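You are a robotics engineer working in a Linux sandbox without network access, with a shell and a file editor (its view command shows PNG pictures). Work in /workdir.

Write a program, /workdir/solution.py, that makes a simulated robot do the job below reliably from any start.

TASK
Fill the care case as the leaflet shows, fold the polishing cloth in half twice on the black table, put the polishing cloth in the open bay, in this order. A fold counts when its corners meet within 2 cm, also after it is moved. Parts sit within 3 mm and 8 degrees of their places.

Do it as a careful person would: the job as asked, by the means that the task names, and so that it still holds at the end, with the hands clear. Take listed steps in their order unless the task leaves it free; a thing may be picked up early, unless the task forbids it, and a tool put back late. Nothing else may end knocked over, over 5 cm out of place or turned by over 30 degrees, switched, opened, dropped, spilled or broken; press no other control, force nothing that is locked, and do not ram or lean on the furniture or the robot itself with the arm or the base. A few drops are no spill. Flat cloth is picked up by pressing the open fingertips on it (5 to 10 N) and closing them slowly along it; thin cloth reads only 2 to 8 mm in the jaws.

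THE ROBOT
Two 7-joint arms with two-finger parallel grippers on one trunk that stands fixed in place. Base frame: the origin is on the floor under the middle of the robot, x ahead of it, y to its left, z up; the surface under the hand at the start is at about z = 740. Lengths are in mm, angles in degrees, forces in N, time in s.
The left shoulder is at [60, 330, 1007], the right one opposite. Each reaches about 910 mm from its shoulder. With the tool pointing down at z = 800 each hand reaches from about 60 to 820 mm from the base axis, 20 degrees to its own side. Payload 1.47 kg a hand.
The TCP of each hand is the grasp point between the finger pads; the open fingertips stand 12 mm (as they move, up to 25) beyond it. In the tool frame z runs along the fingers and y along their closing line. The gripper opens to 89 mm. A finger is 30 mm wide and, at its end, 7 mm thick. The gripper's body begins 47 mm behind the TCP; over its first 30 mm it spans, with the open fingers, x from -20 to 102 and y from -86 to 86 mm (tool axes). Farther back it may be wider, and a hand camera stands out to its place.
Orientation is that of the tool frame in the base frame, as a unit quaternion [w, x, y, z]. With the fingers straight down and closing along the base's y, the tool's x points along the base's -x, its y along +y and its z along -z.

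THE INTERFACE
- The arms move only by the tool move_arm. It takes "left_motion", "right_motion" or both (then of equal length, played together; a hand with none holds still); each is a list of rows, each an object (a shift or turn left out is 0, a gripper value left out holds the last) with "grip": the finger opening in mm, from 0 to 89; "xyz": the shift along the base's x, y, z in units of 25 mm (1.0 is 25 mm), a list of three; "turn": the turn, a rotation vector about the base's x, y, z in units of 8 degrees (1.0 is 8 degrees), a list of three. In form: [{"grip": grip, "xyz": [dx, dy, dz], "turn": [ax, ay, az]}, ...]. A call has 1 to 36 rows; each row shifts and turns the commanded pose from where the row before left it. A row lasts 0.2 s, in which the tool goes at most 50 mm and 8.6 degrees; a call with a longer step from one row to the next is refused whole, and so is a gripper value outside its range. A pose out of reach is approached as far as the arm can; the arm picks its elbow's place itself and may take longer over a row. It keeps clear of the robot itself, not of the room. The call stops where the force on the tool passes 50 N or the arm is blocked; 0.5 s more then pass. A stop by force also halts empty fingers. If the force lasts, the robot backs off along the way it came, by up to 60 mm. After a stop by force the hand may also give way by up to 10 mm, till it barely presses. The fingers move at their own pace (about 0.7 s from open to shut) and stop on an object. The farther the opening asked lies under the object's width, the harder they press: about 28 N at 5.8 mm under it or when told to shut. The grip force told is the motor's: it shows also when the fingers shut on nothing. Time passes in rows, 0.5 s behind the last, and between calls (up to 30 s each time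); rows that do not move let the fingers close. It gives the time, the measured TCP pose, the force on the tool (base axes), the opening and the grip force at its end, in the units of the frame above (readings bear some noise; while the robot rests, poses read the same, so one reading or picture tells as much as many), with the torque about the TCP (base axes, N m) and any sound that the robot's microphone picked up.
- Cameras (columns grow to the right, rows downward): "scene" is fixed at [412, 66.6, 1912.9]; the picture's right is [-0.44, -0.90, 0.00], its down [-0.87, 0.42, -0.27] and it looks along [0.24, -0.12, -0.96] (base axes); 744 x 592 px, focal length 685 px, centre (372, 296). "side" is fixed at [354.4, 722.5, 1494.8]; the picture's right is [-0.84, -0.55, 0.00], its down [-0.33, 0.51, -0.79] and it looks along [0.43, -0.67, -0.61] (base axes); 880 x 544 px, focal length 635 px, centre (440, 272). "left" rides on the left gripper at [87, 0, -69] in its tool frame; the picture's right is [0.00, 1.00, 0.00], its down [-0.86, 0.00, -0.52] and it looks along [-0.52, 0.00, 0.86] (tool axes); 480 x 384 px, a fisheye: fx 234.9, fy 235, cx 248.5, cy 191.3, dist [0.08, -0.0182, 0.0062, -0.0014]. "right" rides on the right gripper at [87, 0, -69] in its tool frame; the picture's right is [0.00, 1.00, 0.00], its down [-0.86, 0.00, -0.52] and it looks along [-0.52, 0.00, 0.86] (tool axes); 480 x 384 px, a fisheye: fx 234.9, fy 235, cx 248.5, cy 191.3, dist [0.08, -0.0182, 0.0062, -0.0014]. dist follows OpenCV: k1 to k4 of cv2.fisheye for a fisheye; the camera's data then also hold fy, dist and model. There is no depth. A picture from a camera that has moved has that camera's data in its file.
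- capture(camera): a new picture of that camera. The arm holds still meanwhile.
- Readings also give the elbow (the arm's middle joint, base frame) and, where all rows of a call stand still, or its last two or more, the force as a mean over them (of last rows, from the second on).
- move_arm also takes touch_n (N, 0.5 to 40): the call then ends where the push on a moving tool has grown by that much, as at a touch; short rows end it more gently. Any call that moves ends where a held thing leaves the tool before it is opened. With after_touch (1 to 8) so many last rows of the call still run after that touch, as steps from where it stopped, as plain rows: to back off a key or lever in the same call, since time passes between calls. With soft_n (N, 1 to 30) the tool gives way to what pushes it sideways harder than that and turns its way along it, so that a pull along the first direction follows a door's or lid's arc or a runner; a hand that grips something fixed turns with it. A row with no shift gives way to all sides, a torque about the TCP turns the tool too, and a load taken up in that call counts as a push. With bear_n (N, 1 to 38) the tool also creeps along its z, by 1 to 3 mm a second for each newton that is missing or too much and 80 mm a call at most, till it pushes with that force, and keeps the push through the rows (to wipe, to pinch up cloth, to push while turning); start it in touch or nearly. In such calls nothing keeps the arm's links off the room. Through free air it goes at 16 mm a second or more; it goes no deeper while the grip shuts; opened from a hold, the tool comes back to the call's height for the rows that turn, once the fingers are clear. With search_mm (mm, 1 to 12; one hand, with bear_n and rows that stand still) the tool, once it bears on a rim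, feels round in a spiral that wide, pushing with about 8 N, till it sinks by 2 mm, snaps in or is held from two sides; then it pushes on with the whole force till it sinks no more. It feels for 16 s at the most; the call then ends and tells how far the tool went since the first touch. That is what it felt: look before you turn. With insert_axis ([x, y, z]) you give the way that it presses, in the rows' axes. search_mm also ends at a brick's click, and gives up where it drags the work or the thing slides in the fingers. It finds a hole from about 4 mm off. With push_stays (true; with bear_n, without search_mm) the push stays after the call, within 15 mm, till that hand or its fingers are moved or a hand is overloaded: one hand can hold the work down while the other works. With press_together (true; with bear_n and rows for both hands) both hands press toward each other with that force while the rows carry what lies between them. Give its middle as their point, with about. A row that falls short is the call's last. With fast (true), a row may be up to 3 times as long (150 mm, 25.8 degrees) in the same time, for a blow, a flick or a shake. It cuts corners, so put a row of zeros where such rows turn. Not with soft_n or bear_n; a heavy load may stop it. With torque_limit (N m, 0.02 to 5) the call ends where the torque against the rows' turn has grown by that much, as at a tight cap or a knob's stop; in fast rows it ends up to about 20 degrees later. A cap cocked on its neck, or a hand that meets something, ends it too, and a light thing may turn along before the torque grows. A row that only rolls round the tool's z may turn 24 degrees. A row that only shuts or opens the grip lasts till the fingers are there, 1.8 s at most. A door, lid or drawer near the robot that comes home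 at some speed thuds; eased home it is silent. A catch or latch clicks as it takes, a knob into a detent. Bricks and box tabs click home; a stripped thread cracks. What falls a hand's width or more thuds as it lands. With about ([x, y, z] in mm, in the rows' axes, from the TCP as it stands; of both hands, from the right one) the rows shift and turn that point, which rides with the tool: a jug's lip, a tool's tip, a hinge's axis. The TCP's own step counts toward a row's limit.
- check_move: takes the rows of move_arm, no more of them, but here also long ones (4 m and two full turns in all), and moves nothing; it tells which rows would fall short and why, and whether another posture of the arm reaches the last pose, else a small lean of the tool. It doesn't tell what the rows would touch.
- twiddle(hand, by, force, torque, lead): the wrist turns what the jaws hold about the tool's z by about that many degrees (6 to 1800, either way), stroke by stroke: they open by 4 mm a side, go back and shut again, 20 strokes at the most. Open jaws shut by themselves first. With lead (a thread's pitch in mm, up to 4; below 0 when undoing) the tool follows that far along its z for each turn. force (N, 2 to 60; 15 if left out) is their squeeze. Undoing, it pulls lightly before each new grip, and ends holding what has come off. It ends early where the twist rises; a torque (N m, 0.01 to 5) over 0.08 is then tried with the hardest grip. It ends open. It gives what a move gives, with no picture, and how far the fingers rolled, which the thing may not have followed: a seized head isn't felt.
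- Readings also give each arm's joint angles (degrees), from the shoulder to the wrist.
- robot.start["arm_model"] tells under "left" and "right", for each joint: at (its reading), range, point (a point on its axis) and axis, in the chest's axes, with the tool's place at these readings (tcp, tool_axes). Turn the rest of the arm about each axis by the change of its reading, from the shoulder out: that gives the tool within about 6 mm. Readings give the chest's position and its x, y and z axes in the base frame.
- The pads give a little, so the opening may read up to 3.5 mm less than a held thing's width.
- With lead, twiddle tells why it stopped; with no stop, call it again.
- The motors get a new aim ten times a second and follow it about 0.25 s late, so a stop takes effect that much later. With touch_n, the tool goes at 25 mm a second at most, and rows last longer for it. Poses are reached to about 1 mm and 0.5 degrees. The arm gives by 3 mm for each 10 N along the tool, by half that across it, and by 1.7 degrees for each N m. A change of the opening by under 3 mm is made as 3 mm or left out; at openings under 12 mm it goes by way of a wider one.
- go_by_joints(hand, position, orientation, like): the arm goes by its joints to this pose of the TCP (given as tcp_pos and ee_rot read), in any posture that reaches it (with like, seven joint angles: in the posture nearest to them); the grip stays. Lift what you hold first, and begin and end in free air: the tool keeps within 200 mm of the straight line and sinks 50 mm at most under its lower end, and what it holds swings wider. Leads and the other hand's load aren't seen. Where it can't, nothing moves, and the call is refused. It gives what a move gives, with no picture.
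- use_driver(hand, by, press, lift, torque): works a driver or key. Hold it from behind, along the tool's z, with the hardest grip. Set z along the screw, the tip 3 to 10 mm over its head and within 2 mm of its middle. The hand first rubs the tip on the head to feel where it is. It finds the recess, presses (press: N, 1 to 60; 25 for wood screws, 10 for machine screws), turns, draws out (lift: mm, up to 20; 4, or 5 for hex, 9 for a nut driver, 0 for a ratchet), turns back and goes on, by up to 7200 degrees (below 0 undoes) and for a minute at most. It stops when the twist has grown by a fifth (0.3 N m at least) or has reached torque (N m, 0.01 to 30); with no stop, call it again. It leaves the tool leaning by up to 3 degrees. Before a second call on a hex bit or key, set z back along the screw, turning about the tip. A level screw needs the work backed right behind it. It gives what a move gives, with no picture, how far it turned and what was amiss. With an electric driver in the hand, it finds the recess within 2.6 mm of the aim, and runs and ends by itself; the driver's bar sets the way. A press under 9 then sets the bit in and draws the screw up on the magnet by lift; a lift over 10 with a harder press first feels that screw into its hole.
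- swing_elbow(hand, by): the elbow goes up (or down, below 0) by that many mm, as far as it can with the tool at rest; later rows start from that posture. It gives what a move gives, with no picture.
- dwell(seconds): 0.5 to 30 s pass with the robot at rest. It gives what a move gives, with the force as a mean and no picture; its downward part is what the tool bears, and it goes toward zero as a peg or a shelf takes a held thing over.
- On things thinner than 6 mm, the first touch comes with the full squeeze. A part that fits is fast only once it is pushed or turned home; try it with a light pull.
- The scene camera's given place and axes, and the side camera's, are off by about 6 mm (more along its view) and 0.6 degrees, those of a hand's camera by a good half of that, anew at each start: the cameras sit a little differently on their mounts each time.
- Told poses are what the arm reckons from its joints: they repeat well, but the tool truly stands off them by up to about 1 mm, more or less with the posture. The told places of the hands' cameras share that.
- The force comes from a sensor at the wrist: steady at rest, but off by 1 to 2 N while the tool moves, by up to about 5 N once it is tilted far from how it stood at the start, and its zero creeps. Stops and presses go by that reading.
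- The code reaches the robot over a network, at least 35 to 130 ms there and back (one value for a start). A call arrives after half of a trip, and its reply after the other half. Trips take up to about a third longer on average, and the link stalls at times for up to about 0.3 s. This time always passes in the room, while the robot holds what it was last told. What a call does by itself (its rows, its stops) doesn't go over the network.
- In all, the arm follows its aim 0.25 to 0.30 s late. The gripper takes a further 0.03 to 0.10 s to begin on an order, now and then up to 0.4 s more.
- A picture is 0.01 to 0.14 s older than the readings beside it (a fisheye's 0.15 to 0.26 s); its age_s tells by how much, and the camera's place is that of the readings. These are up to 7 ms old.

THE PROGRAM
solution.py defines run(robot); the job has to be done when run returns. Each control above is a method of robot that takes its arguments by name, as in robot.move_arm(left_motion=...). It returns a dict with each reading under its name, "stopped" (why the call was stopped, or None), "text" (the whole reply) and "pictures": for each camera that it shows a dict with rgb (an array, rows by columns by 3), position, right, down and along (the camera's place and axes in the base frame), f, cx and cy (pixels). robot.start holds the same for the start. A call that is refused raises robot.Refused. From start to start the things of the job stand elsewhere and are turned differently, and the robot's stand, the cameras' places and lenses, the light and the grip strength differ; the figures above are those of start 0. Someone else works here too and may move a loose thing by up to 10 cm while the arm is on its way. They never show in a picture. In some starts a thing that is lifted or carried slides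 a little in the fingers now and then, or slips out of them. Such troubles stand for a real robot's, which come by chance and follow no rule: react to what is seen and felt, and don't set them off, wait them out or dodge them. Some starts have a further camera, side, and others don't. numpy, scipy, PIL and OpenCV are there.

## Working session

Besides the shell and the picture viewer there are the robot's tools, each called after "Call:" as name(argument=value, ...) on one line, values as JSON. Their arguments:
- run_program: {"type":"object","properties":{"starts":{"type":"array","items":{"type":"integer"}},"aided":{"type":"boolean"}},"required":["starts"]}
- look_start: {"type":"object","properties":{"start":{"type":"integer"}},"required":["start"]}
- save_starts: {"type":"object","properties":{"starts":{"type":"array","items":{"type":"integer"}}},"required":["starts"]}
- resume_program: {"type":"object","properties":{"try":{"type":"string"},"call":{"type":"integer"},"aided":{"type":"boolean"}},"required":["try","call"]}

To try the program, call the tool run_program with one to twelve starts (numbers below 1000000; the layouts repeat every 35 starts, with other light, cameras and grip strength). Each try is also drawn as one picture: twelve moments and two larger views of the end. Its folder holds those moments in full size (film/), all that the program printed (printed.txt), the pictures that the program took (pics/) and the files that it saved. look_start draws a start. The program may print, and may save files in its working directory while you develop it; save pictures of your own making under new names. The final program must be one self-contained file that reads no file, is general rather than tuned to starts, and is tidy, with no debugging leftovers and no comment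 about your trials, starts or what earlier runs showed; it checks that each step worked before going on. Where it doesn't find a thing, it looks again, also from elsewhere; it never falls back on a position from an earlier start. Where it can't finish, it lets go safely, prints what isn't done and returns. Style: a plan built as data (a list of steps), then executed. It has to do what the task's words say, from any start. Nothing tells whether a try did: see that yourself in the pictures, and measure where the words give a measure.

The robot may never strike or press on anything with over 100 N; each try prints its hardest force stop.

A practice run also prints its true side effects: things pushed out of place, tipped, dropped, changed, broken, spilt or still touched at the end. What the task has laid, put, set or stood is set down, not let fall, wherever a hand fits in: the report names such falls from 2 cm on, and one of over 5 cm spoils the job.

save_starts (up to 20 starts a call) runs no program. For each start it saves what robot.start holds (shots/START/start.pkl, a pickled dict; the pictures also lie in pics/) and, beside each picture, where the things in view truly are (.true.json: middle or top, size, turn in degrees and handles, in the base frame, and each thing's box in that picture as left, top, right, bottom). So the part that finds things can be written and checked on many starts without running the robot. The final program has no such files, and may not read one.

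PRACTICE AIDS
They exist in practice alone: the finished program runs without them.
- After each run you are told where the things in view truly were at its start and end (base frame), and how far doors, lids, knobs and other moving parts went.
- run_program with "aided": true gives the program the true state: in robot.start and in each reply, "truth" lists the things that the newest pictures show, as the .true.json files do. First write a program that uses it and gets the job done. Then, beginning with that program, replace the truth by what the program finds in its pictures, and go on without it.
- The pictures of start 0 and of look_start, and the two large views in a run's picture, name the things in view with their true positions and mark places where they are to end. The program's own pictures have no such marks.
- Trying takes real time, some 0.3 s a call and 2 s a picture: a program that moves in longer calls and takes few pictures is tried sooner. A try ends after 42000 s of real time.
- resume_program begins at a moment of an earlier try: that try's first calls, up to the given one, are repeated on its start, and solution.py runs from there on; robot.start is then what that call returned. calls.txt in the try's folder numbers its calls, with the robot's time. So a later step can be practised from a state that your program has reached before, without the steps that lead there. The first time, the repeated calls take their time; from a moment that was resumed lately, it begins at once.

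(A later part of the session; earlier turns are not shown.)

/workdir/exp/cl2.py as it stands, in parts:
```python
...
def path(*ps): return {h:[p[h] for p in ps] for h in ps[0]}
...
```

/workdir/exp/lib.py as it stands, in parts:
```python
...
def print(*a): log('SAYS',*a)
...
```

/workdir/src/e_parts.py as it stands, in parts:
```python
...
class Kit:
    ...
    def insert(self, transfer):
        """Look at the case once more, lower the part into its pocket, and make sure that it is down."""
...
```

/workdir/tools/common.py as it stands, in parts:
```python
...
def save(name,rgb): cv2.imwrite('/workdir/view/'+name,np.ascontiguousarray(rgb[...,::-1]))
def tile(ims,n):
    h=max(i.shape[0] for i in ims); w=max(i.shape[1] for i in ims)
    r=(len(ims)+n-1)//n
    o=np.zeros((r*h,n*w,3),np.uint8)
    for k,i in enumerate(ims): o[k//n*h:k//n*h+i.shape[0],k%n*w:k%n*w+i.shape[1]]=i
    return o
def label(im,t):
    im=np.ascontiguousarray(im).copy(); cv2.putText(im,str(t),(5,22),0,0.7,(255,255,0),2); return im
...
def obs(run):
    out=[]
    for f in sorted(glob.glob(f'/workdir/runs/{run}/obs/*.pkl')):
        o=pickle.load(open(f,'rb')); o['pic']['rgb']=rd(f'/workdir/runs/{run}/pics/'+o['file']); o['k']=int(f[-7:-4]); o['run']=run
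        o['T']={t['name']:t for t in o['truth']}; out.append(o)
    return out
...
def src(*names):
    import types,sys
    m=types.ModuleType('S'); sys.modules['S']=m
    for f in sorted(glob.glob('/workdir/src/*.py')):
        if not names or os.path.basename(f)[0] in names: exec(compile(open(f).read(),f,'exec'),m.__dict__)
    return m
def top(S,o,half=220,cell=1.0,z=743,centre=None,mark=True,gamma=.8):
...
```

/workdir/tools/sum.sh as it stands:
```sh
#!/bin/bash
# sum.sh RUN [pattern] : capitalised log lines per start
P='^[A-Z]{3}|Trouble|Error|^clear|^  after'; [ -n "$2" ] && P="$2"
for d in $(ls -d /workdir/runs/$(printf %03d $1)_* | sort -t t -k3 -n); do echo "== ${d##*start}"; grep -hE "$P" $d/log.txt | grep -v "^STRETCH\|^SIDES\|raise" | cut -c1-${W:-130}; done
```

```bash
cd /workdir; cat exp/cl6.py; cat exp/e8.py; W=170 tools/sum.sh 14 | head -130
```

```text
def place(B):
    tb=B.T('black table')['top']; c=B.T('care case')
    ym=c['centre'][1]+abs(np.sin(np.radians(c['yaw'])))*108+abs(np.cos(np.radians(c['yaw'])))*166
    return tb[0]-355, max(ym+190,30)
def unpinch(B,hs,g,f=5):
    B.send({h:[{}]*4+grip_rows(np.linspace(6,g,8))+[{}] for h in hs},bear_n=f)
    for h in hs: B.aim[h]=B.measured(h)
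def lay2(B,tips,yaws,d,hang,start,drop,lean,tag):
    def both(s,z,l=0): return {h:leaned(B,h,at(tips[h]+d*(s+start),740+z),yaws[h],-d*l) for h in tips}
    B.move(path(both(-start,hang+25),both(-15,hang+25)),speed=120,rest=2)
    log('HANG',[B.gap(h) for h in tips],r0(740+hang+25-B.corners()[:,2]),spread(B))
    B.move(path(both(0,hang),both(80,55,lean/2),both(125,20,lean),both(drop,12,lean)),speed=120)
    B.set_grip(list(tips),[26])
    B.move(path(both(drop+18,22,lean),both(drop+48,24,lean),both(drop+55,80,0)),speed=120)
    go_home(B,list(tips)); B.look('scene','fold'+tag)
def fold_1(B,g,f,lean):
    near,far=order(B); c=B.corners()[:,:2]
    v=unit(c[near['left']]-c[near['right']]); u=-across(v)
    L=max(norm(c[far[h]]-c[near[h]]) for h in HANDS); L=315 if norm(c[near['left']]-c[near['right']])<304 else 295
    Ps={h:pinch_pose(B,h,c[near[h]]+unit(c[far[h]]-c[near[h]])*(L/2)-SIDE[h]*v*16,u,g,SIDE[h]*80) for h in HANDS}
    B.move({h:[over(B,h,P,70),P.raised(25)] for h,P in Ps.items()},grip=g,speed=240)
    for h in HANDS: B.look(h,'hover1')
    press_close(B,Ps,g,f)
    e=B.corners()[:,:2]
    log('PINCH1',g,f,[(B.gap(h),r0([(Ps[h].pos[:2]-e[near[h]])@u,(e[far[h]]-Ps[h].pos[:2])@u])) for h in HANDS])
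    x0=B.T('black table')['top'][0]-355
    lay2(B,{h:Ps[h].tip(g)[:2] for h in HANDS},{h:Ps[h].yaw for h in HANDS},-u,135,(Ps['left'].pos[0]+Ps['right'].pos[0])/2-max(x0+230,560),165,lean,'1')
    e=B.corners()
    log('FOLD1',[r0(e[far[h]]-e[near[h]]) for h in HANDS],B.T('polishing cloth')['top_z'])
    return near,far
def press_close(B,Ps,g,f,n=10):
    B.move({h:P.raised(3) for h,P in Ps.items()},speed=50,pressing=True,grip=g)
    B.send({h:[{}]*5+grip_rows(np.linspace(g,0,n+1))+[{},{}] for h in Ps},bear_n=f)
    try: B.move({h:P.raised(20) for h,P in Ps.items()},speed=50,rest=2)
    except Trouble as e: log('LIFT',e)
def survey(B,h,xy,tag,z=1000):
    yaw=B.outward(h,xy)
    B.move({h:B.reaching(h,at(np.asarray(xy[:2])+heading(yaw)*20,z),yaw)},speed=240,grip=89); B.look(h,tag)
def to_bay(B,cd,g,f):
    h='right'; m=sq_centre(B); bay=B.T('open bay')
    P=pinch_pose(B,h,m,cd,g,0)
    B.move({h:[over(B,h,P,70),P.raised(25)]},grip=g,speed=240)
    B.move({h:P.raised(8)},speed=50,pressing=True)
    B.send({h:[{}]*5+grip_rows(np.linspace(g,0,13))+[{},{}]},bear_n=f); B.aim[h]=B.measured(h)
    Z=Pose.by_tip(P.tip(g),P.yaw,P.lean)
    B.move({h:[Z.raised(25),Z.raised(150)]},speed=100,rest=2); B.look('side','hang4')
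    log('HELD',g,f,B.gap(h),r0(B.corners()[:,2]-890),spread(B))
    yaw=P.yaw+wrap(bay['yaw']-P.yaw,90)
    Q=B.reaching(h,bay['top'],yaw)
    B.move({h:[B.reaching(h,Q.tip()+[0,0,150],yaw),Q.raised(60),Q.raised(8)]},speed=120,pressing=True)
    B.send({h:[{}]*5+grip_rows(np.linspace(6,g,15))+[{}]},bear_n=6); B.aim[h]=B.measured(h)
    B.move({h:over(B,h,B.aim[h],120)},speed=150); B.look(h,'bay')
    go_home(B,[h]); B.look('side','bay')
    log('BAY',spread(B),B.cl(),B.T('polishing cloth')['top_z'])
def sq_centre(B): return np.array(B.T('polishing cloth')['centre'][:2])
STARTS=[1,4,22,6,8,13,16,5,7,12,17,29]
def experiment(B):
    k=STARTS.index(START); lean=[0,15][k%2]
    B.move({h:home(h) for h in HANDS},speed=240); B.look('scene')
    B.verbose=False; clear_parts(B,380); B.verbose=True
    survey(B,'left',sq_centre(B),'heap')
    corner_pinch(B,'left',2,0)
    c=B.corners()
    B.move({'left':B.reaching('left',at(c[3][:2]+[150,170],820),B.aim['left'].yaw+45)})
    survey(B,'right',c[3],'second',900)
    corner_pinch(B,'right',3,-20)
    hang_lay(B,1); flat(B)
    survey(B,'left',sq_centre(B),'laid')
    for i in range(2):
        smooth_far(B)
        if B.T('polishing cloth')['lies_open']>=.99: break
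    go_home(B); B.look('scene','smooth')
    log('VAR',lean)
    near,far=fold_1(B,76,10,lean)
    x0,Y=place(B)
    survey(B,'left',sq_centre(B),'fold1',940)
    turn_cloth(B,near,far,max(x0+175,480),Y-40)
    fold_2b(B,near,far,78,10,lean)
    survey(B,'left',sq_centre(B),'fold2',900)
    cds=[heading(90),heading(0)]
    f=[10,10,16][k%3]
    carry2(B,'left',sq_centre(B),cds[k//2%2],88,f,[20,0])
    to_bay(B,cds[1-k//2%2],88,f)
== 1
LAID [[446, -141, 741], [426, 153, 744], [722, 183, 741], [705, -97, 741]] 0.93
SMOOTH [292, 315, 293, 287, 434, 405] [[458, -127, 741], [438, 164, 744], [752, 192, 741], [744, -101, 741]] 0.98
SMOOTH [292, 314, 294, 301, 434, 415] [[470, -106, 741], [467, 186, 744], [781, 197, 741], [771, -97, 741]] 0.99
VAR 0
PINCH1 76 10 [(2.9, [122, 125]), (2.4, [123, 119])]
HANG [2.9, 2.4] [126, 125, 126, 121] [284, 25, 291, 9, 298, 277]
FOLD1 [[12, 5, 3], [2, 7, 5]] 759.0
TURNED [294, 12, 291, 7, 297, 288] [[426, -76, 741], [719, -57, 741], [723, -68, 744], [432, -77, 745]] 0.5
PINCH2 78 10 [3.6, 4.0] [117, 119, -127, -116]
HANG [3.6, 4.0] [134, 121, 119, 114] [28, 14, 30, 20, 35, 25]
FOLD2 [5, 15, 23, 22, 14, 19] [[592, -60, 741], [588, -59, 743], [590, -74, 741], [570, -63, 741]] 0.26 768.0
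HELD 88 10 11.2 [-53, -49, -47, -61] [7, 9, 32, 24, 15, 25]
CARRY [18, 36, 51, 23, 47, 16] [[605, -12, 741], [592, -25, 741], [603, -59, 741], [582, -13, 741]] 0.21 780.0
<run_path>.Trouble: the right arm fell short of its aim
== 4
clear bubble level stopped in row 9 (left hand): the held thing left the tool; the commanded pose is now the measured one
clear bubble level stopped in row 7 (left hand): the force on the tool passed its limit at 58 N (the readings are from after the stop); the commanded pose is now the meas
LAID [[332, -147, 741], [323, 147, 743], [622, 164, 742], [626, -123, 741]] 0.96
SMOOTH [293, 315, 298, 313, 436, 426] [[346, -139, 741], [338, 154, 743], [652, 172, 742], [659, -126, 743]] 1.0
VAR 15
PINCH1 76 10 [(2.8, [123, 115]), (2.4, [123, 123])]
HANG [2.8, 2.4] [128, 124, 126, 126] [290, 22, 296, 4, 299, 287]
FOLD1 [[8, 4, 2], [1, 2, 4]] 756.0
TURNED [295, 10, 294, 3, 296, 293] [[336, -94, 742], [630, -68, 741], [632, -78, 743], [338, -94, 744]] 0.5
PINCH2 78 10 [4.1, 5.6] [117, 118, -118, -116]
HANG [4.1, 5.6] [120, 121, 120, 117] [26, 10, 34, 14, 32, 25]
FOLD2 [7, 6, 25, 12, 13, 19] [[532, -72, 741], [536, -77, 743], [538, -83, 744], [525, -62, 741]] 0.26 769.0
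HELD 88 10 5.2 [-54, -54, -55, -52] [6, 3, 21, 14, 9, 19]
CARRY [9, 43, 60, 15, 52, 21] [[545, -27, 741], [547, -36, 741], [555, -78, 741], [530, -24, 741]] 0.22 776.0
HELD 88 10 6.0 [-55, -49, -47, -50] [22, 10, 48, 18, 31, 39]
BAY [38, 4, 63, 34, 41, 61] [[649, -512, 749], [629, -544, 749], [626, -546, 750], [632, -483, 749]] 0.23 781.0
== 5
LAID [[432, -14, 749], [381, 116, 741], [501, 200, 741], [493, -87, 742]] 0.47
SMOOTH [141, 164, 295, 93, 239, 230] [[435, -9, 751], [379, 120, 741], [511, 217, 741], [497, -78, 741]] 0.48
SMOOTH [141, 174, 297, 91, 246, 228] [[435, -8, 752], [379, 121, 741], [520, 223, 741], [498, -73, 741]] 0.48
VAR 15
PINCH1 76 10 [(38.0, [154, 4]), (37.6, [56, -24])]
HANG [38.0, 37.6] [148, 159, 159, 159] [141, 162, 289, 91, 236, 228]
FOLD1 [[131, 95, 0], [63, -65, -11]] 786.0
TURNED [116, 115, 281, 84, 228, 167] [[485, -58, 754], [516, 53, 741], [515, 168, 741], [549, -111, 742]] 0.37
<run_path>.Trouble: the left arm fell short of its aim
== 6
LAID [[400, -164, 743], [389, 130, 741], [666, 135, 741], [647, -149, 741]] 0.89
SMOOTH [293, 282, 292, 267, 416, 386] [[419, -165, 743], [415, 128, 741], [697, 144, 741], [685, -148, 741]] 0.9
SMOOTH [292, 280, 288, 282, 417, 390] [[440, -153, 743], [444, 139, 741], [724, 152, 741], [721, -136, 741]] 0.89
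VAR 15
PINCH1 76 10 [(2.4, [121, 93]), (2.4, [123, 108])]
HANG [2.4, 2.4] [130, 124, 126, 125] [292, 14, 293, 12, 303, 282]
FOLD1 [[6, 10, 1], [-1, 11, 3]] 751.0
TURNED [292, 11, 293, 10, 302, 283] [[378, -97, 741], [669, -70, 742], [679, -75, 743], [387, -93, 744]] 0.51
PINCH2 78 10 [3.6, 6.8] [114, 118, -115, -103]
HANG [3.6, 6.8] [116, 115, 119, 100] [37, 13, 37, 18, 33, 36]
FOLD2 [12, 7, 35, 26, 11, 31] [[535, -89, 741], [541, -80, 745], [544, -86, 747], [510, -82, 741]] 0.26 767.0
<run_path>.Trouble: the left arm fell short of its aim
== 7
<run_path>.Trouble: the left arm fell short of its aim
== 8
LAID [[418, -45, 741], [430, 250, 741], [721, 252, 741], [677, -10, 741]] 0.95
SMOOTH [291, 303, 272, 262, 431, 361] [[449, -52, 741], [450, 239, 741], [753, 254, 741], [708, -14, 741]] 0.96
SMOOTH [291, 302, 273, 259, 433, 357] [[481, -50, 741], [482, 241, 741], [783, 260, 741], [737, -9, 741]] 0.96
VAR 0
PINCH1 76 10 [(3.7, [122, 122]), (2.5, [122, 85])]
HANG [3.7, 2.5] [128, 124, 128, 98] [285, 20, 280, 37, 299, 265]
FOLD1 [[9, 11, 1], [-22, 33, 1]] 761.0
TURNED [283, 14, 259, 40, 288, 253] [[436, -41, 741], [713, 17, 741], [720, 5, 741], [461, -10, 742]] 0.49
PINCH2 78 10 [3.7, 10.5] [100, 102, -130, -96]
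HANG [3.7, 10.5] [143, 103, 105, 106] [47, 5, 38, 43, 47, 33]
FOLD2 [48, 9, 28, 61, 46, 20] [[604, 13, 741], [558, 15, 754], [562, 8, 759], [543, 20, 742]] 0.29 780.0
HELD 88 10 5.6 [-28, -15, -4, -38] [52, 12, 35, 52, 54, 23]
CARRY [46, 6, 31, 22, 42, 34] [[610, 40, 741], [578, 8, 746], [581, 11, 750], [588, 40, 741]] 0.23 774.0
<run_path>.Trouble: the right arm fell short of its aim
== 12
clear groove wash bottle stopped in row 9 (left hand): the held thing left the tool; the commanded pose is now the measured one
<run_path>.Trouble: the right arm fell short of its aim
== 13
clear singles adapter stopped in row 4 (left hand): the held thing left the tool; the commanded pose is now the measured one
LAID [[379, -116, 741], [394, 179, 741], [684, 162, 741], [675, -127, 745]] 0.95
SMOOTH [294, 313, 297, 314, 433, 428] [[394, -112, 741], [414, 181, 741], [727, 165, 741], [707, -131, 742]] 1.0
VAR 15
PINCH1 76 10 [(2.3, [120, 124]), (2.3, [123, 122])]
HANG [2.3, 2.3] [129, 127, 128, 126] [294, 9, 297, 7, 298, 293]
FOLD1 [[4, 2, 2], [1, 1, 4]] 750.0
TURNED [294, 5, 294, 4, 295, 293] [[379, -94, 741], [672, -76, 741], [674, -80, 743], [380, -93, 745]] 0.51
PINCH2 78 10 [4.3, 4.0] [116, 117, -113, -109]
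HANG [4.3, 4.0] [115, 116, 116, 113] [28, 5, 39, 9, 33, 34]
FOLD2 [6, 3, 14, 9, 5, 13] [[535, -91, 743], [538, -86, 743], [539, -88, 745], [526, -90, 741]] 0.25 765.0
<run_path>.Trouble: the left arm fell short of its aim
== 16
LAID [[388, -144, 741], [388, 148, 742], [671, 164, 741], [671, -129, 741]] 0.95
SMOOTH [290, 307, 293, 315, 433, 419] [[402, -145, 741], [392, 145, 742], [698, 171, 741], [716, -121, 742]] 0.99
VAR 0
PINCH1 76 10 [(3.4, [122, 111]), (2.3, [122, 123])]
HANG [3.4, 2.3] [130, 124, 119, 127] [292, 23, 294, 14, 308, 278]
FOLD1 [[-4, 16, 1], [4, 15, 3]] 765.0
TURNED [293, 13, 291, 15, 305, 278] [[378, -98, 741], [668, -59, 741], [681, -60, 742], [393, -100, 744]] 0.5
PINCH2 78 10 [5.3, 5.3] [111, 116, -117, -101]
HANG [5.3, 5.3] [120, 117, 117, 99] [20, 9, 34, 22, 27, 29]
FOLD2 [10, 9, 34, 29, 6, 33] [[540, -85, 741], [542, -75, 742], [545, -83, 744], [511, -85, 741]] 0.25 778.0
<run_path>.Trouble: the left arm fell short of its aim
== 17
LAID [[456, 104, 741], [601, -23, 741], [700, 242, 741], [712, 24, 743]] 0.45
SMOOTH [201, 286, 223, 283, 290, 124] [[468, 91, 742], [629, -30, 741], [715, 243, 742], [742, 22, 741]] 0.47
SMOOTH [206, 302, 225, 274, 307, 120] [[486, 78, 741], [659, -33, 741], [733, 260, 743], [757, 36, 742]] 0.47
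VAR 0
AttributeError: 'NoneType' object has no attribute 'tip'
== 22
LAID [[333, -151, 741], [327, 144, 743], [625, 158, 742], [618, -130, 741]] 0.96
SMOOTH [294, 315, 296, 310, 435, 425] [[346, -140, 741], [342, 154, 743], [657, 164, 742], [656, -132, 744]] 1.0
VAR 0
PINCH1 76 10 [(3.6, [124, 124]), (2.8, [122, 123])]
HANG [3.6, 2.8] [127, 125, 126, 125] [291, 15, 294, 4, 298, 287]
FOLD1 [[10, 6, 2], [4, 5, 4]] 756.0
TURNED [294, 13, 293, 7, 297, 290] [[335, -91, 742], [628, -71, 741], [632, -83, 743], [339, -95, 746]] 0.5
PINCH2 78 10 [3.6, 3.9] [117, 120, -127, -116]
HANG [3.6, 3.9] [130, 118, 117, 113] [36, 14, 39, 19, 50, 25]
FOLD2 [21, 10, 18, 23, 29, 9] [[532, -45, 741], [522, -64, 741], [525, -73, 743], [514, -59, 741]] 0.27 770.0
<run_path>.Trouble: the left arm fell short of its aim
== 29
LAID [[307, -26, 741], [290, 88, 744], [424, 145, 741], [529, -78, 741]] 0.46
SMOOTH [98, 163, 269, 268, 217, 318] [[300, 5, 741], [295, 103, 744], [446, 165, 741], [554, -81, 741]] 0.51
SMOOTH [100, 170, 283, 304, 226, 346] [[296, 24, 741], [306, 123, 744], [469, 170, 741], [577, -92, 742]] 0.53
VAR 15
PINCH1 76 10 [(4.4, [117, -1]), (2.4, [123, 114])]
HANG [4.4, 2.4] [125, 120, -21, 129] [119, 145, 259, 60, 210, 179]
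FOLD1 [[-133, 16, 25], [1, -66, 0]] 780.0
TURNED [146, 138, 259, 65, 206, 212] [[434, -116, 741], [579, -136, 741], [604, -2, 762], [369, -110, 741]] 0.35
PINCH2 78 10 [2.0, 6.5] [44, 91, -43, -96]
HANG [2.0, 6.5] [47, 85, 84, 90] [49, 113, 88, 54, 95, 60]
FOLD2 [52, 99, 37, 47, 74, 66] [[462, -109, 743], [499, -145, 741], [500, -48, 761], [498, -79, 741]] 0.23 775.0
```

```bash
cd /workdir; python3 -c "
import sys; sys.path.insert(0,'tools')
from common import *
S=src('a')
ims=[]
for r in ['014_start1','014_start4','014_start6','014_start13','014_start16','014_start22']:
    O=obs(r); print(r,[(o['k'],o['cam'],o['tag']) for o in O if o['k']>6])
    for o in O:
        if o['cam'] in('left','right') and o['tag'] in('fold1','fold2'): ims.append(top(S,o,half=175 if o['tag']=='fold1' else 117,cell=.75 if o['tag']=='fold1' else .5))
save('a.png',tile(ims,4))
"
```

```text
014_start1 [(7, 'right', 'second'), (8, 'scene', 'laid'), (9, 'left', 'laid'), (10, 'scene', 'smooth'), (11, 'left', 'hover1'), (12, 'right', 'hover1'), (13, 'scene', 'fold1'), (14, 'left', 'fold1'), (15, 'scene', 'turned'), (16, 'left', 'hover2'), (17, 'right', 'hover2'), (18, 'scene', 'fold2'), (19, 'left', 'fold2'), (20, 'left', 'hover3'), (21, 'side', 'hang3'), (22, 'side', 'down3'), (23, 'scene', 'fold3')]
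014_start4 [(7, 'scene', 'cleared'), (8, 'left', 'heap'), (9, 'right', 'second'), (10, 'scene', 'laid'), (11, 'left', 'laid'), (12, 'scene', 'smooth'), (13, 'left', 'hover1'), (14, 'right', 'hover1'), (15, 'scene', 'fold1'), (16, 'left', 'fold1'), (17, 'scene', 'turned'), (18, 'left', 'hover2'), (19, 'right', 'hover2'), (20, 'scene', 'fold2'), (21, 'left', 'fold2'), (22, 'left', 'hover3'), (23, 'side', 'hang3'), (24, 'side', 'down3'), (25, 'scene', 'fold3'), (26, 'side', 'hang4'), (27, 'right', 'bay'), (28, 'side', 'bay')]
014_start6 [(7, 'left', 'heap'), (8, 'right', 'second'), (9, 'scene', 'laid'), (10, 'left', 'laid'), (11, 'scene', 'smooth'), (12, 'left', 'hover1'), (13, 'right', 'hover1'), (14, 'scene', 'fold1'), (15, 'left', 'fold1'), (16, 'scene', 'turned'), (17, 'left', 'hover2'), (18, 'right', 'hover2'), (19, 'scene', 'fold2'), (20, 'left', 'fold2'), (21, 'left', 'hover3')]
014_start13 [(7, 'scene', 'laid'), (8, 'left', 'laid'), (9, 'scene', 'smooth'), (10, 'left', 'hover1'), (11, 'right', 'hover1'), (12, 'scene', 'fold1'), (13, 'left', 'fold1'), (14, 'scene', 'turned'), (15, 'left', 'hover2'), (16, 'right', 'hover2'), (17, 'scene', 'fold2'), (18, 'left', 'fold2'), (19, 'left', 'hover3')]
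014_start16 [(7, 'scene', 'cleared'), (8, 'left', 'heap'), (9, 'right', 'second'), (10, 'scene', 'laid'), (11, 'left', 'laid'), (12, 'scene', 'smooth'), (13, 'left', 'hover1'), (14, 'right', 'hover1'), (15, 'scene', 'fold1'), (16, 'left', 'fold1'), (17, 'scene', 'turned'), (18, 'left', 'hover2'), (19, 'right', 'hover2'), (20, 'scene', 'fold2'), (21, 'left', 'fold2'), (22, 'left', 'hover3')]
014_start22 [(7, 'left', 'heap'), (8, 'right', 'second'), (9, 'scene', 'laid'), (10, 'left', 'laid'), (11, 'scene', 'smooth'), (12, 'left', 'hover1'), (13, 'right', 'hover1'), (14, 'scene', 'fold1'), (15, 'left', 'fold1'), (16, 'scene', 'turned'), (17, 'left', 'hover2'), (18, 'right', 'hover2'), (19, 'scene', 'fold2'), (20, 'left', 'fold2'), (21, 'left', 'hover3')]
```

View /workdir/view/a.png

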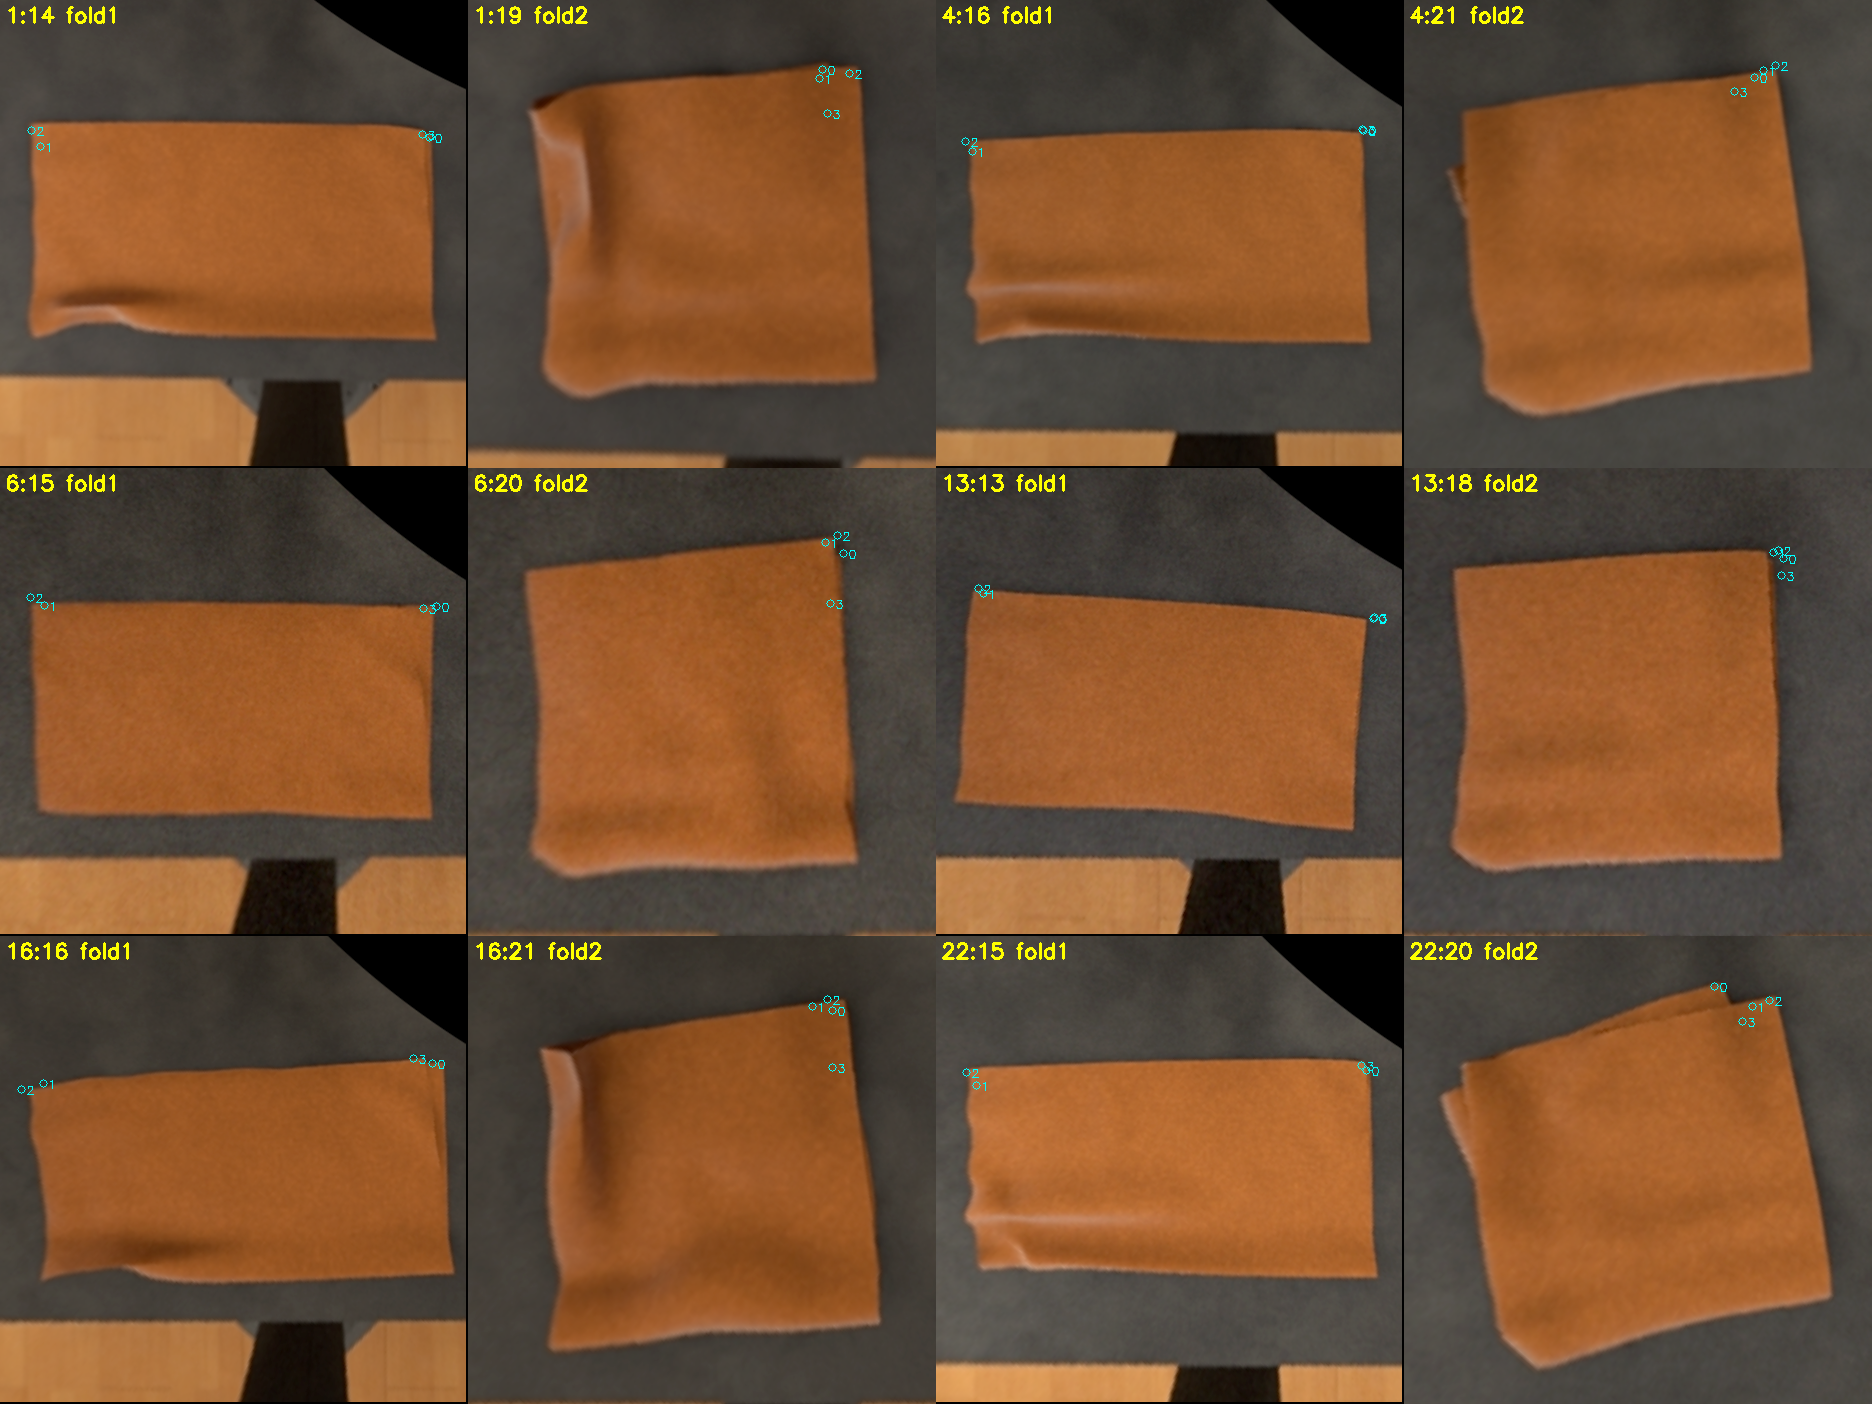

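```bash
cd /workdir; for s in 4 5 12 13 16 17 20; do echo "== $s $(grep VAR runs/015_start$s/log.txt)"; sed -n '/^FLAT after/,$p' runs/015_start$s/log.txt | sed 's/ J\[[^]]*\]//g; s/ F\[[^]]*\]//g; s/_play //; s/, /,/g' | grep -v "pic \|g88.7  \[" | awk '{k=$NF $(NF-1); if (k!=p || $0 ~ /^[A-Z]/) print; p=k}' | cut -c1-190; done | head -120
```

```text
== 4 VAR along shallow
FLAT after 4
  [268.9 r1579] l [493.3,153.7,783.0] y-88 l0 g73.2 r [506.9,-124.7,782.9] y92 l0 g72.8  [[349,167,743],[640,174,741],[651,-141,741],[362,-142,746]] 0.99
  [284.4 r1754] l [495.0,152.2,766.9] y-88 l1 g6.9 r [506.4,-121.8,766.3] y93 l0 g5.6  [[390,173,742],[610,174,741],[621,-142,741],[403,-142,746]] 0.77
  [285.9 r1772] l [492.6,153.9,782.1] y-88 l0 g3.6 r [504.5,-123.1,782.6] y93 l0 g2.4  [[391,173,743],[606,172,741],[607,-144,741],[406,-142,746]] 0.72
PINCH [(3.6,-88,0),(2.4,92,0)]
  [287.9 r1804] l [492.6,153.0,904.4] y-88 l0 g3.6 r [504.4,-123.6,905.8] y93 l0 g2.4  [[493,176,780],[494,167,766],[511,-147,769],[507,-134,774]] 0.13
  [290.9 r1839] l [328.0,158.3,906.2] y-90 l0 g3.6 r [328.2,-119.1,906.8] y90 l0 g2.4  [[329,181,782],[329,173,768],[333,-142,769],[329,-129,774]] 0.12
  [294.2 r1881] l [543.7,159.2,776.5] y-90 l0 g3.6 r [543.9,-118.6,776.9] y90 l0 g2.8  [[444,183,744],[432,175,741],[439,-142,742],[441,-132,748]] 0.44
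  [295.6 r1895] fold l [543.5,159.1,776.5] y-90 l0 g25.6 r [543.7,-118.9,776.1] y90 l0 g25.6  [[438,180,747],[432,175,741],[439,-142,741],[441,-132,747]] 0.46
  [297.7 r1906] l [598.3,158.6,844.4] y-90 l0 g25.6 r [599.2,-119.1,844.1] y90 l0 g25.6  [[437,180,744],[432,175,741],[439,-142,741],[441,-132,747]] 0.48
SEEN [123,307,136,317] 0.46 true [8,317,12,312,322,307] 0.48
HALVED False
  [310.6 r1937] r [502.9,19.9,777.7] y2 l0 g88.8  [[437,180,744],[432,175,741],[439,-142,741],[441,-132,747]] 0.48
  [311.6 r1940] r [502.7,20.6,756.9] y2 l0 g88.8  [[437,179,743],[432,175,741],[439,-142,741],[441,-132,747]] 0.48
  [317.3 r1979] r [484.0,21.7,754.0] y90 l0 g89.2  [[320,-25,742],[324,-26,741],[633,-64,741],[624,-60,748]] 0.47
  [318.7 r1984] r [482.5,20.7,823.2] y90 l0 g88.8  [[320,-24,742],[324,-26,741],[634,-64,741],[625,-60,748]] 0.48
SEEN [304,137,311,126] 0.46 true [5,312,12,307,317,303] 0.48
TURNED False
  [328.3 r2008] l [494.7,84.6,781.5] y82 l0 g77.6 r [476.4,-38.4,781.9] y-98 l3 g77.6  [[320,-24,742],[324,-26,741],[634,-64,741],[625,-60,748]] 0.48
  [339.6 r2170] l [497.6,82.8,767.5] y82 l1 g6.4 r [478.0,-36.0,767.6] y-98 l3 g12.5  [[351,-28,742],[353,-31,741],[610,-58,741],[599,-54,748]] 0.39
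  [341.1 r2189] l [494.1,84.3,781.9] y82 l0 g4.1 r [475.4,-38.7,783.0] y-98 l3 g12.0  [[350,-27,742],[352,-29,741],[611,-56,741],[600,-52,747]] 0.4
PINCH [(4.1,82,0),(12.0,-98,3)]
  [343.3 r2213] l [495.1,84.3,914.2] y82 l0 g4.1 r [475.3,-38.7,915.6] y-98 l3 g12.0  [[470,-45,766],[471,-41,760],[489,-38,749],[489,-42,768]] 0.08
  [346.2 r2248] l [328.8,82.7,916.8] y90 l0 g4.1 r [328.1,-42.9,916.6] y-90 l3 g12.0  [[322,-48,766],[322,-44,760],[338,-38,749],[339,-42,768]] 0.07
  [349.4 r2298] l [544.2,82.8,776.9] y90 l0 g4.8 r [542.6,-43.0,776.1] y-90 l3 g12.0  [[416,-50,743],[413,-47,742],[410,-36,741],[429,-44,741]] 0.23
  [350.5 r2314] fold l [544.1,82.5,775.8] y90 l0 g25.6 r [542.7,-43.2,776.0] y-90 l3 g26.0  [[416,-49,743],[413,-47,742],[410,-36,741],[429,-43,741]] 0.24
  [352.5 r2335] l [598.9,82.9,843.9] y90 l0 g25.6 r [598.3,-43.2,844.2] y-90 l3 g26.0  [[416,-49,743],[413,-47,742],[410,-36,741],[429,-43,741]] 0.27
SEEN [139,147,152,147] 0.25 true [4,11,20,14,14,17] 0.27
QUARTERED True
  [368.6 r2373] r [513.9,8.1,778.3] y-93 l0 g88.8  [[416,-49,743],[413,-47,742],[410,-36,741],[429,-43,741]] 0.27
  [370.2 r2384] r [514.2,8.3,759.0] y-93 l1 g86.4  [[416,-49,745],[414,-47,742],[410,-36,741],[429,-43,741]] 0.26
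  [376.0 r2450] r [517.0,10.4,768.4] y-93 l1 g6.9  [[449,-43,754],[441,-45,742],[438,-35,741],[457,-42,741]] 0.18
  [377.5 r2470] r [514.2,7.9,780.3] y-93 l0 g6.4  [[443,-45,750],[436,-46,743],[433,-35,741],[453,-43,741]] 0.18
PINCH [(6.4,-93,0)]
  [383.3 r2563] r [516.8,-591.2,949.7] y-36 l0 g6.4  [[555,-647,868],[548,-642,853],[559,-624,848],[559,-618,859]] 0.1
  [387.2 r2623] r [605.5,-469.4,787.0] y-36 l0 g6.4  [[621,-558,758],[605,-567,753],[601,-564,749],[609,-552,749]] 0.17
  [391.6 r2698] r [628.4,-436.0,765.1] y-36 l1 g88.8  [[619,-558,761],[604,-566,753],[601,-563,749],[609,-550,749]] 0.18
  [393.3 r2711] r [628.6,-435.3,889.1] y-36 l0 g88.3  [[620,-558,756],[604,-565,752],[601,-561,749],[609,-549,749]] 0.19
SEEN [146,110,147,117] 0.2 true [18,6,14,16,20,17] 0.19
INBAY True
  [399.3 r2726] r [329.4,-570.3,979.5] y-30 l0 g88.3  [[620,-558,756],[604,-565,752],[601,-561,749],[609,-549,749]] 0.19
== 5 VAR across shallow
== 12 VAR across shallow
FLAT after 8
  [368.6 r2179] l [550.9,166.6,783.5] y-87 l0 g73.2 r [562.0,-112.6,783.2] y93 l0 g72.8  [[403,178,745],[699,187,741],[710,-128,741],[413,-135,741]] 1.0
  [375.7 r2239] l [553.2,165.5,766.3] y-88 l1 g3.6 r [563.8,-111.3,766.0] y93 l0 g2.8  [[438,182,744],[669,188,741],[681,-131,741],[449,-135,741]] 0.8
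  [377.1 r2258] l [550.5,166.4,781.2] y-88 l0 g3.6 r [561.5,-112.6,781.8] y93 l0 g2.8  [[435,180,746],[666,188,741],[678,-129,741],[446,-134,741]] 0.8
PINCH [(3.6,-88,0),(2.8,92,0)]
  [379.2 r2285] l [550.2,167.0,903.2] y-88 l0 g3.6 r [561.8,-113.1,904.1] y93 l0 g2.8  [[547,185,759],[549,181,762],[575,-134,760],[557,-130,759]] 0.1
  [382.2 r2334] l [380.8,160.4,906.9] y-90 l0 g3.6 r [381.6,-120.0,906.6] y90 l0 g2.8  [[382,179,763],[383,175,766],[393,-141,763],[383,-137,762]] 0.1
  [385.5 r2377] l [596.0,160.3,776.3] y-90 l0 g3.6 r [596.6,-120.1,775.9] y90 l0 g2.8  [[478,178,749],[483,175,746],[486,-142,741],[478,-138,742]] 0.45
  [386.8 r2389] fold l [595.9,160.2,776.4] y-90 l0 g25.6 r [596.6,-120.1,775.9] y90 l0 g25.6  [[478,178,749],[483,175,746],[486,-142,741],[478,-138,742]] 0.48
  [388.8 r2400] l [651.0,159.6,844.4] y-90 l0 g25.6 r [652.3,-119.6,844.7] y90 l0 g25.6  [[478,178,749],[483,175,746],[486,-142,741],[478,-138,742]] 0.5
SEEN [135,316,145,314] 0.49 true [7,317,9,316,320,313] 0.5
HALVED True
  [401.9 r2430] r [549.6,19.8,778.4] y1 l0 g88.8  [[478,178,749],[483,175,746],[486,-142,741],[478,-138,742]] 0.5
  [408.6 r2476] r [537.9,21.1,753.9] y90 l0 g89.2  [[373,-35,747],[377,-29,744],[685,-68,741],[679,-73,741]] 0.49
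  [410.1 r2484] r [536.9,19.7,822.8] y90 l0 g88.8  [[373,-35,747],[377,-29,745],[686,-68,741],[680,-73,741]] 0.49
SEEN [315,145,306,137] 0.48 true [7,311,8,309,315,306] 0.49
TURNED True
  [419.7 r2505] l [550.1,77.7,782.6] y80 l0 g77.5 r [528.4,-44.0,783.5] y-101 l3 g78.0  [[373,-35,747],[377,-29,745],[686,-68,741],[680,-73,741]] 0.49
  [420.8 r2511] l [549.4,78.6,761.4] y80 l0 g77.5 r [527.9,-44.1,762.7] y-100 l3 g78.0  [[374,-34,747],[377,-29,745],[686,-67,741],[682,-71,742]] 0.49
  [431.2 r2661] l [552.5,75.6,766.8] y80 l1 g3.6 r [529.1,-41.5,767.3] y-101 l3 g8.0  [[410,-35,747],[412,-22,743],[663,-57,741],[655,-61,742]] 0.39
  [432.6 r2682] l [549.3,78.1,780.8] y80 l0 g3.6 r [527.3,-43.9,782.5] y-100 l3 g4.0  [[405,-31,746],[409,-19,743],[661,-53,741],[652,-58,742]] 0.38
PINCH [(3.6,80,0),(4.0,-100,3)]
  [434.9 r2711] l [549.8,77.7,913.1] y80 l0 g3.6 r [527.7,-43.8,915.4] y-100 l3 g4.0  [[515,-60,766],[522,-44,763],[543,-28,747],[540,-41,766]] 0.09
  [437.8 r2747] l [381.9,81.6,916.3] y90 l0 g3.6 r [380.7,-43.6,917.0] y-90 l3 g4.0  [[369,-58,767],[373,-41,764],[394,-22,749],[394,-36,767]] 0.08
  [441.0 r2791] l [597.1,81.7,776.1] y90 l0 g3.6 r [597.3,-43.4,778.0] y-90 l3 g4.0  [[472,-58,743],[472,-43,741],[465,-23,741],[484,-36,741]] 0.23
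  [442.9 r2814] fold l [597.0,82.1,776.2] y90 l0 g25.6 r [597.5,-43.3,779.4] y-90 l3 g26.0  [[473,-60,743],[474,-45,742],[466,-24,741],[486,-37,741]] 0.24
  [445.0 r2828] l [651.5,81.9,843.9] y90 l0 g25.6 r [651.1,-43.9,844.2] y-90 l3 g26.0  [[475,-59,746],[475,-44,744],[467,-24,741],[486,-37,741]] 0.27
SEEN [141,144,154,165] 0.26 true [15,22,23,25,36,13] 0.27
QUARTERED True
  [459.4 r2859] r [577.8,3.3,777.6] y85 l0 g88.4  [[475,-59,746],[475,-44,744],[467,-24,741],[486,-37,741]] 0.27
  [461.1 r2872] r [577.8,4.0,757.1] y85 l0 g86.0  [[480,-61,744],[475,-44,744],[467,-24,741],[486,-37,741]] 0.27
  [466.4 r2965] r [579.1,6.1,768.5] y85 l0 g11.2  [[523,-63,756],[512,-44,748],[500,-25,744],[518,-36,741]] 0.19
  [467.8 r2987] r [577.4,3.4,780.4] y85 l1 g10.8  [[535,-74,741],[516,-52,744],[498,-31,745],[516,-41,741]] 0.19
PINCH [(10.8,85,0)]
  [472.5 r3046] r [468.9,-376.7,948.6] y84 l0 g10.8  [[436,-451,886],[452,-436,864],[460,-427,845],[469,-433,860]] 0.1
  [476.3 r3096] r [618.1,-393.7,785.3] y84 l0 g10.8  [[570,-469,757],[553,-448,755],[536,-435,753],[551,-440,749]] 0.17
  [480.8 r3155] r [658.8,-398.1,763.9] y84 l0 g88.4  [[575,-470,756],[560,-448,753],[543,-435,752],[559,-440,749]] 0.2
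  [482.4 r3166] r [659.4,-398.4,889.1] y84 l0 g87.6  [[574,-470,756],[559,-448,754],[543,-435,752],[559,-441,749]] 0.2
SEEN [114,159,97,174] 0.22 true [27,21,17,33,47,9] 0.2
INBAY True
  [490.2 r3184] r [329.6,-571.2,979.7] y-30 l0 g87.6  [[574,-470,756],[559,-448,754],[543,-435,752],[559,-441,749]] 0.2
== 13 VAR across edge
== 16 VAR along shallow
== 17 VAR across shallow
== 20 VAR along edge
```

```bash
cd /workdir; python3 -c "
import sys; sys.path.insert(0,'tools')
from common import *
S=src('a')
ims=[]
for r in ['014_start1','014_start4','014_start13','014_start22']:
    O=obs(r)
    for o in O:
        if o['tag'] in('hover1',): ims.append(label(((o['pic']['rgb']/255.)**.8*255).astype(np.uint8),r[4:]+o['cam']))
    for o in O:
        if o['tag'] in('hover2',): ims.append(label(((o['pic']['rgb']/255.)**.8*255).astype(np.uint8),r[4:]+o['cam']+'2'))
save('a.png',tile(ims,4))
"; sed -n '/^VAR/,/^FOLD1/p' runs/014_start22/log.txt | sed 's/ J\[[^]]*\]//g; s/, /,/g' | cut -c1-230; cat exp/cl5.py | head -80
```

```text
VAR 0
  [115.1 r562] fold_1 l [498.9,143.4,781.7] y91 l0 F[-0.1,0.1,0.2] g75.9 r [502.8,-120.2,780.6] y-89 l0 F[0.1,-0.2,0.5] g75.6  [[346,-140,741],[342,154,743],[657,164,742],[656,-132,744]] 1.0
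  pic 12 left hover1
  pic 13 right hover1
  [116.5 r568] press_close l [499.1,143.2,760.3] y91 l0 F[0.5,0.2,0.2] g75.9 r [503.4,-119.7,761.1] y-89 l0 F[-0.1,0.4,0.1] g75.9  [[346,-140,741],[342,154,743],[657,164,742],[656,-132,744]] 1.0
  [126.4 r649] press_close l [500.6,141.9,766.3] y91 l0 F[-2.2,0.6,10.3] g7.3 r [504.9,-118.7,765.5] y-89 l0 F[-1.7,0.2,10.0] g2.8  [[382,-141,741],[377,156,743],[630,164,743],[626,-133,745]] 0.81
  [127.8 r664] press_close l [498.5,143.1,777.8] y91 l0 F[-0.1,-0.2,0.3] g3.6 r [503.2,-120.0,776.5] y-89 l0 F[-0.3,0.9,0.0] g2.8  [[381,-140,741],[375,155,743],[623,166,742],[626,-130,745]] 0.8
PINCH1 76 10 [(3.6,[124,124]),(2.8,[122,123])]
  [131.2 r694] lay2 l [572.4,143.9,924.9] y91 l0 F[0.2,-0.5,0.0] g3.6 r [576.6,-118.9,923.2] y-89 l0 F[0.4,0.9,-0.2] g2.8  [[582,-134,773],[557,156,775],[570,164,774],[582,-130,775]] 0.09
HANG [3.6,2.8] [127,125,126,125] [291,15,294,4,298,287]
  [134.3 r722] lay2 l [392.2,141.8,777.3] y91 l0 F[0.2,-0.6,0.3] g3.6 r [396.7,-121.0,775.1] y-89 l0 F[0.4,0.8,0.4] g2.8  [[517,-134,742],[505,160,741],[516,166,743],[522,-130,746]] 0.44
  [135.3 r728] lay2 l [392.5,142.5,776.9] y91 l0 F[0.2,0.2,-0.1] g25.5 r [396.8,-121.1,775.0] y-89 l0 F[0.3,0.3,0.4] g25.5  [[517,-134,742],[506,160,741],[516,166,743],[521,-129,746]] 0.47
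  [137.4 r736] lay2 l [337.4,140.9,845.1] y91 l0 F[0.0,0.1,0.4] g25.5 r [341.4,-122.1,843.3] y-89 l0 F[0.4,0.1,0.1] g25.5  [[517,-134,742],[506,160,741],[516,166,743],[521,-129,746]] 0.5
  [140.6 r741] go_home l [398.9,450.6,960.6] y20 l0 F[0.0,-0.2,0.5] g25.5 r [400.3,-450.6,959.2] y-20 l0 F[0.2,0.2,0.0] g25.5  [[517,-134,742],[506,160,741],[516,166,743],[521,-129,746]] 0.5
  pic 14 scene fold1
FOLD1 [[10,6,2],[4,5,4]] 756.0
def go_home(B,hs=HANDS):
    B.move({h:[over(B,h,B.aim[h],max(900-B.aim[h].pos[2],1)),home(h)] for h in hs},speed=240)
def slide(B,h,P,Q,g=89,f=4,n=None):
    B.move({h:[over(B,h,P,70),P.raised(14)]},grip=g,speed=240)
    B.move({h:P.raised(5)},speed=50,pressing=True)
    n=n or int(max(norm(Q.pos-P.pos)/12,abs(Q.yaw-P.yaw)/5,2))
    ps=[P.toward(Q,t) for t in np.linspace(0,1,n+1)]
    B.send({h:[{}]*4+[B._row(a,b,None) for a,b in itertools.pairwise(ps)]+[{}]},bear_n=f)
    B.aim[h]=B.measured(h,Q.yaw)
    B.move({h:over(B,h,B.aim[h],60)},speed=150)
def turn_cloth(B,near,far,X,Y):
    c=B.corners()[:,:2]; L=(c[near['left']]+c[far['left']])/2; R=(c[near['right']]+c[far['right']])/2
    v=unit(L-R); u=-across(v); m=(L+R)/2-u*76
    P=pinch_pose(B,'left',m,v,89,0)
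    Q=Pose.by_tip(at([X,Y],741),-90,gap=89)
    slide(B,'left',P,Q)
    go_home(B,['left']); B.look('scene','turned')
    log('TURNED',spread(B),B.cl())
def lay2(B,tips,yaws,d,hang,start,drop,lean,tag):
    def both(s,z,l=0): return {h:leaned(B,h,at(tips[h]+d*(s+start),740+z),yaws[h],-d*l) for h in tips}
    B.move(path(both(-start,hang+25),both(-25,hang+30)),speed=120,rest=3); B.look('side','hang'+tag)
    log('HANG',[B.gap(h) for h in tips],r0(740+hang+30-B.corners()[:,2]),spread(B))
    B.move(path(both(0,hang),both(80,55,lean/2),both(135,20,lean),both(drop,14,lean)),speed=120)
    B.set_grip(list(tips),[26])
    B.move(path(both(drop+25,16,lean),both(drop+45,45,lean),both(drop+45,90,0)),speed=120)
    go_home(B,list(tips)); B.look('scene','fold'+tag)
def fold_2b(B,near,far,g,f,lean=35,half=62,mid=74):
    c=B.corners()[:,:2]; L=(c[near['left']]+c[far['left']])/2; R=(c[near['right']]+c[far['right']])/2
    u=unit(L-R)*np.sign((L-R)[0]); v=across(u); p=(L+R)/2
    p=p+v*mid*np.sign((np.array(B.T('polishing cloth')['centre'][:2])-p)@v)
    Ps={h:pinch_pose(B,h,p+SIDE[h]*v*half,u,g,SIDE[h]*80) for h in HANDS}
    B.move({h:[over(B,h,P,70),P.raised(25)] for h,P in Ps.items()},grip=g,speed=240)
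    for h in HANDS: B.look(h,'hover2')
    press_close(B,Ps,g,f); e=B.corners()[:,:2]
    log('PINCH2',g,f,[B.gap(h) for h in HANDS],r0([(e[k]-p)@u for k in (near['left'],far['left'],near['right'],far['right'])]))
    x0=B.T('black table')['top'][0]-355
    lay2(B,{h:Ps[h].tip(g)[:2] for h in HANDS},{h:Ps[h].yaw for h in HANDS},-u,125,p[0]-max(x0+230,570),160,lean,'2')
    log('FOLD2',spread(B),B.cl(),B.T('polishing cloth')['top_z'])
def grip_rows(gs):
    return [{'grip':float(b),'xyz':[0,0,(tip_length(b)-tip_length(a))/25]} for a,b in itertools.pairwise(gs)]
def carry2(B,h,q,cd,g,f,by,fo=6,tag='3',drag=None):
    P=pinch_pose(B,h,q,cd,g,0)
    B.move({h:[over(B,h,P,70),P.raised(25)]},grip=g,speed=240); B.look(h,'hover'+tag)
    B.move({h:P.raised(8)},speed=50,pressing=True)
    B.send({h:[{}]*5+grip_rows(np.linspace(g,0,13))+[{},{}]},bear_n=f); B.aim[h]=B.measured(h)
    Z=Pose.by_tip(P.tip(g),P.yaw,P.lean)
    B.move({h:[Z.raised(25),Z.raised(110)]},speed=100,rest=2); B.look('side','hang'+tag)
    log('HELD',g,f,B.gap(h),r0(B.corners()[:,2]-850),spread(B))
    Z=Z.shifted(at(by,0))
    if drag is None: B.move({h:[Z.raised(110),Z.raised(8)]},speed=100,pressing=True)
    else: B.move({h:[Z.shifted(at(-drag*1.2,110)),Z.shifted(at(-drag*1.2,70)),Z.shifted(at(-drag*.2,14)),Z.raised(8)]},speed=100,pressing=True)
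    B.look('side','down'+tag)
    B.send({h:[{}]*5+grip_rows(np.linspace(6,g,15))+[{}]},bear_n=fo); B.aim[h]=B.measured(h)
    B.move({h:over(B,h,B.aim[h],60)},speed=150)
    go_home(B,[h]); B.look('scene','fold'+tag)
    log('CARRY',spread(B),B.cl(),B.T('polishing cloth')['top_z'])
```

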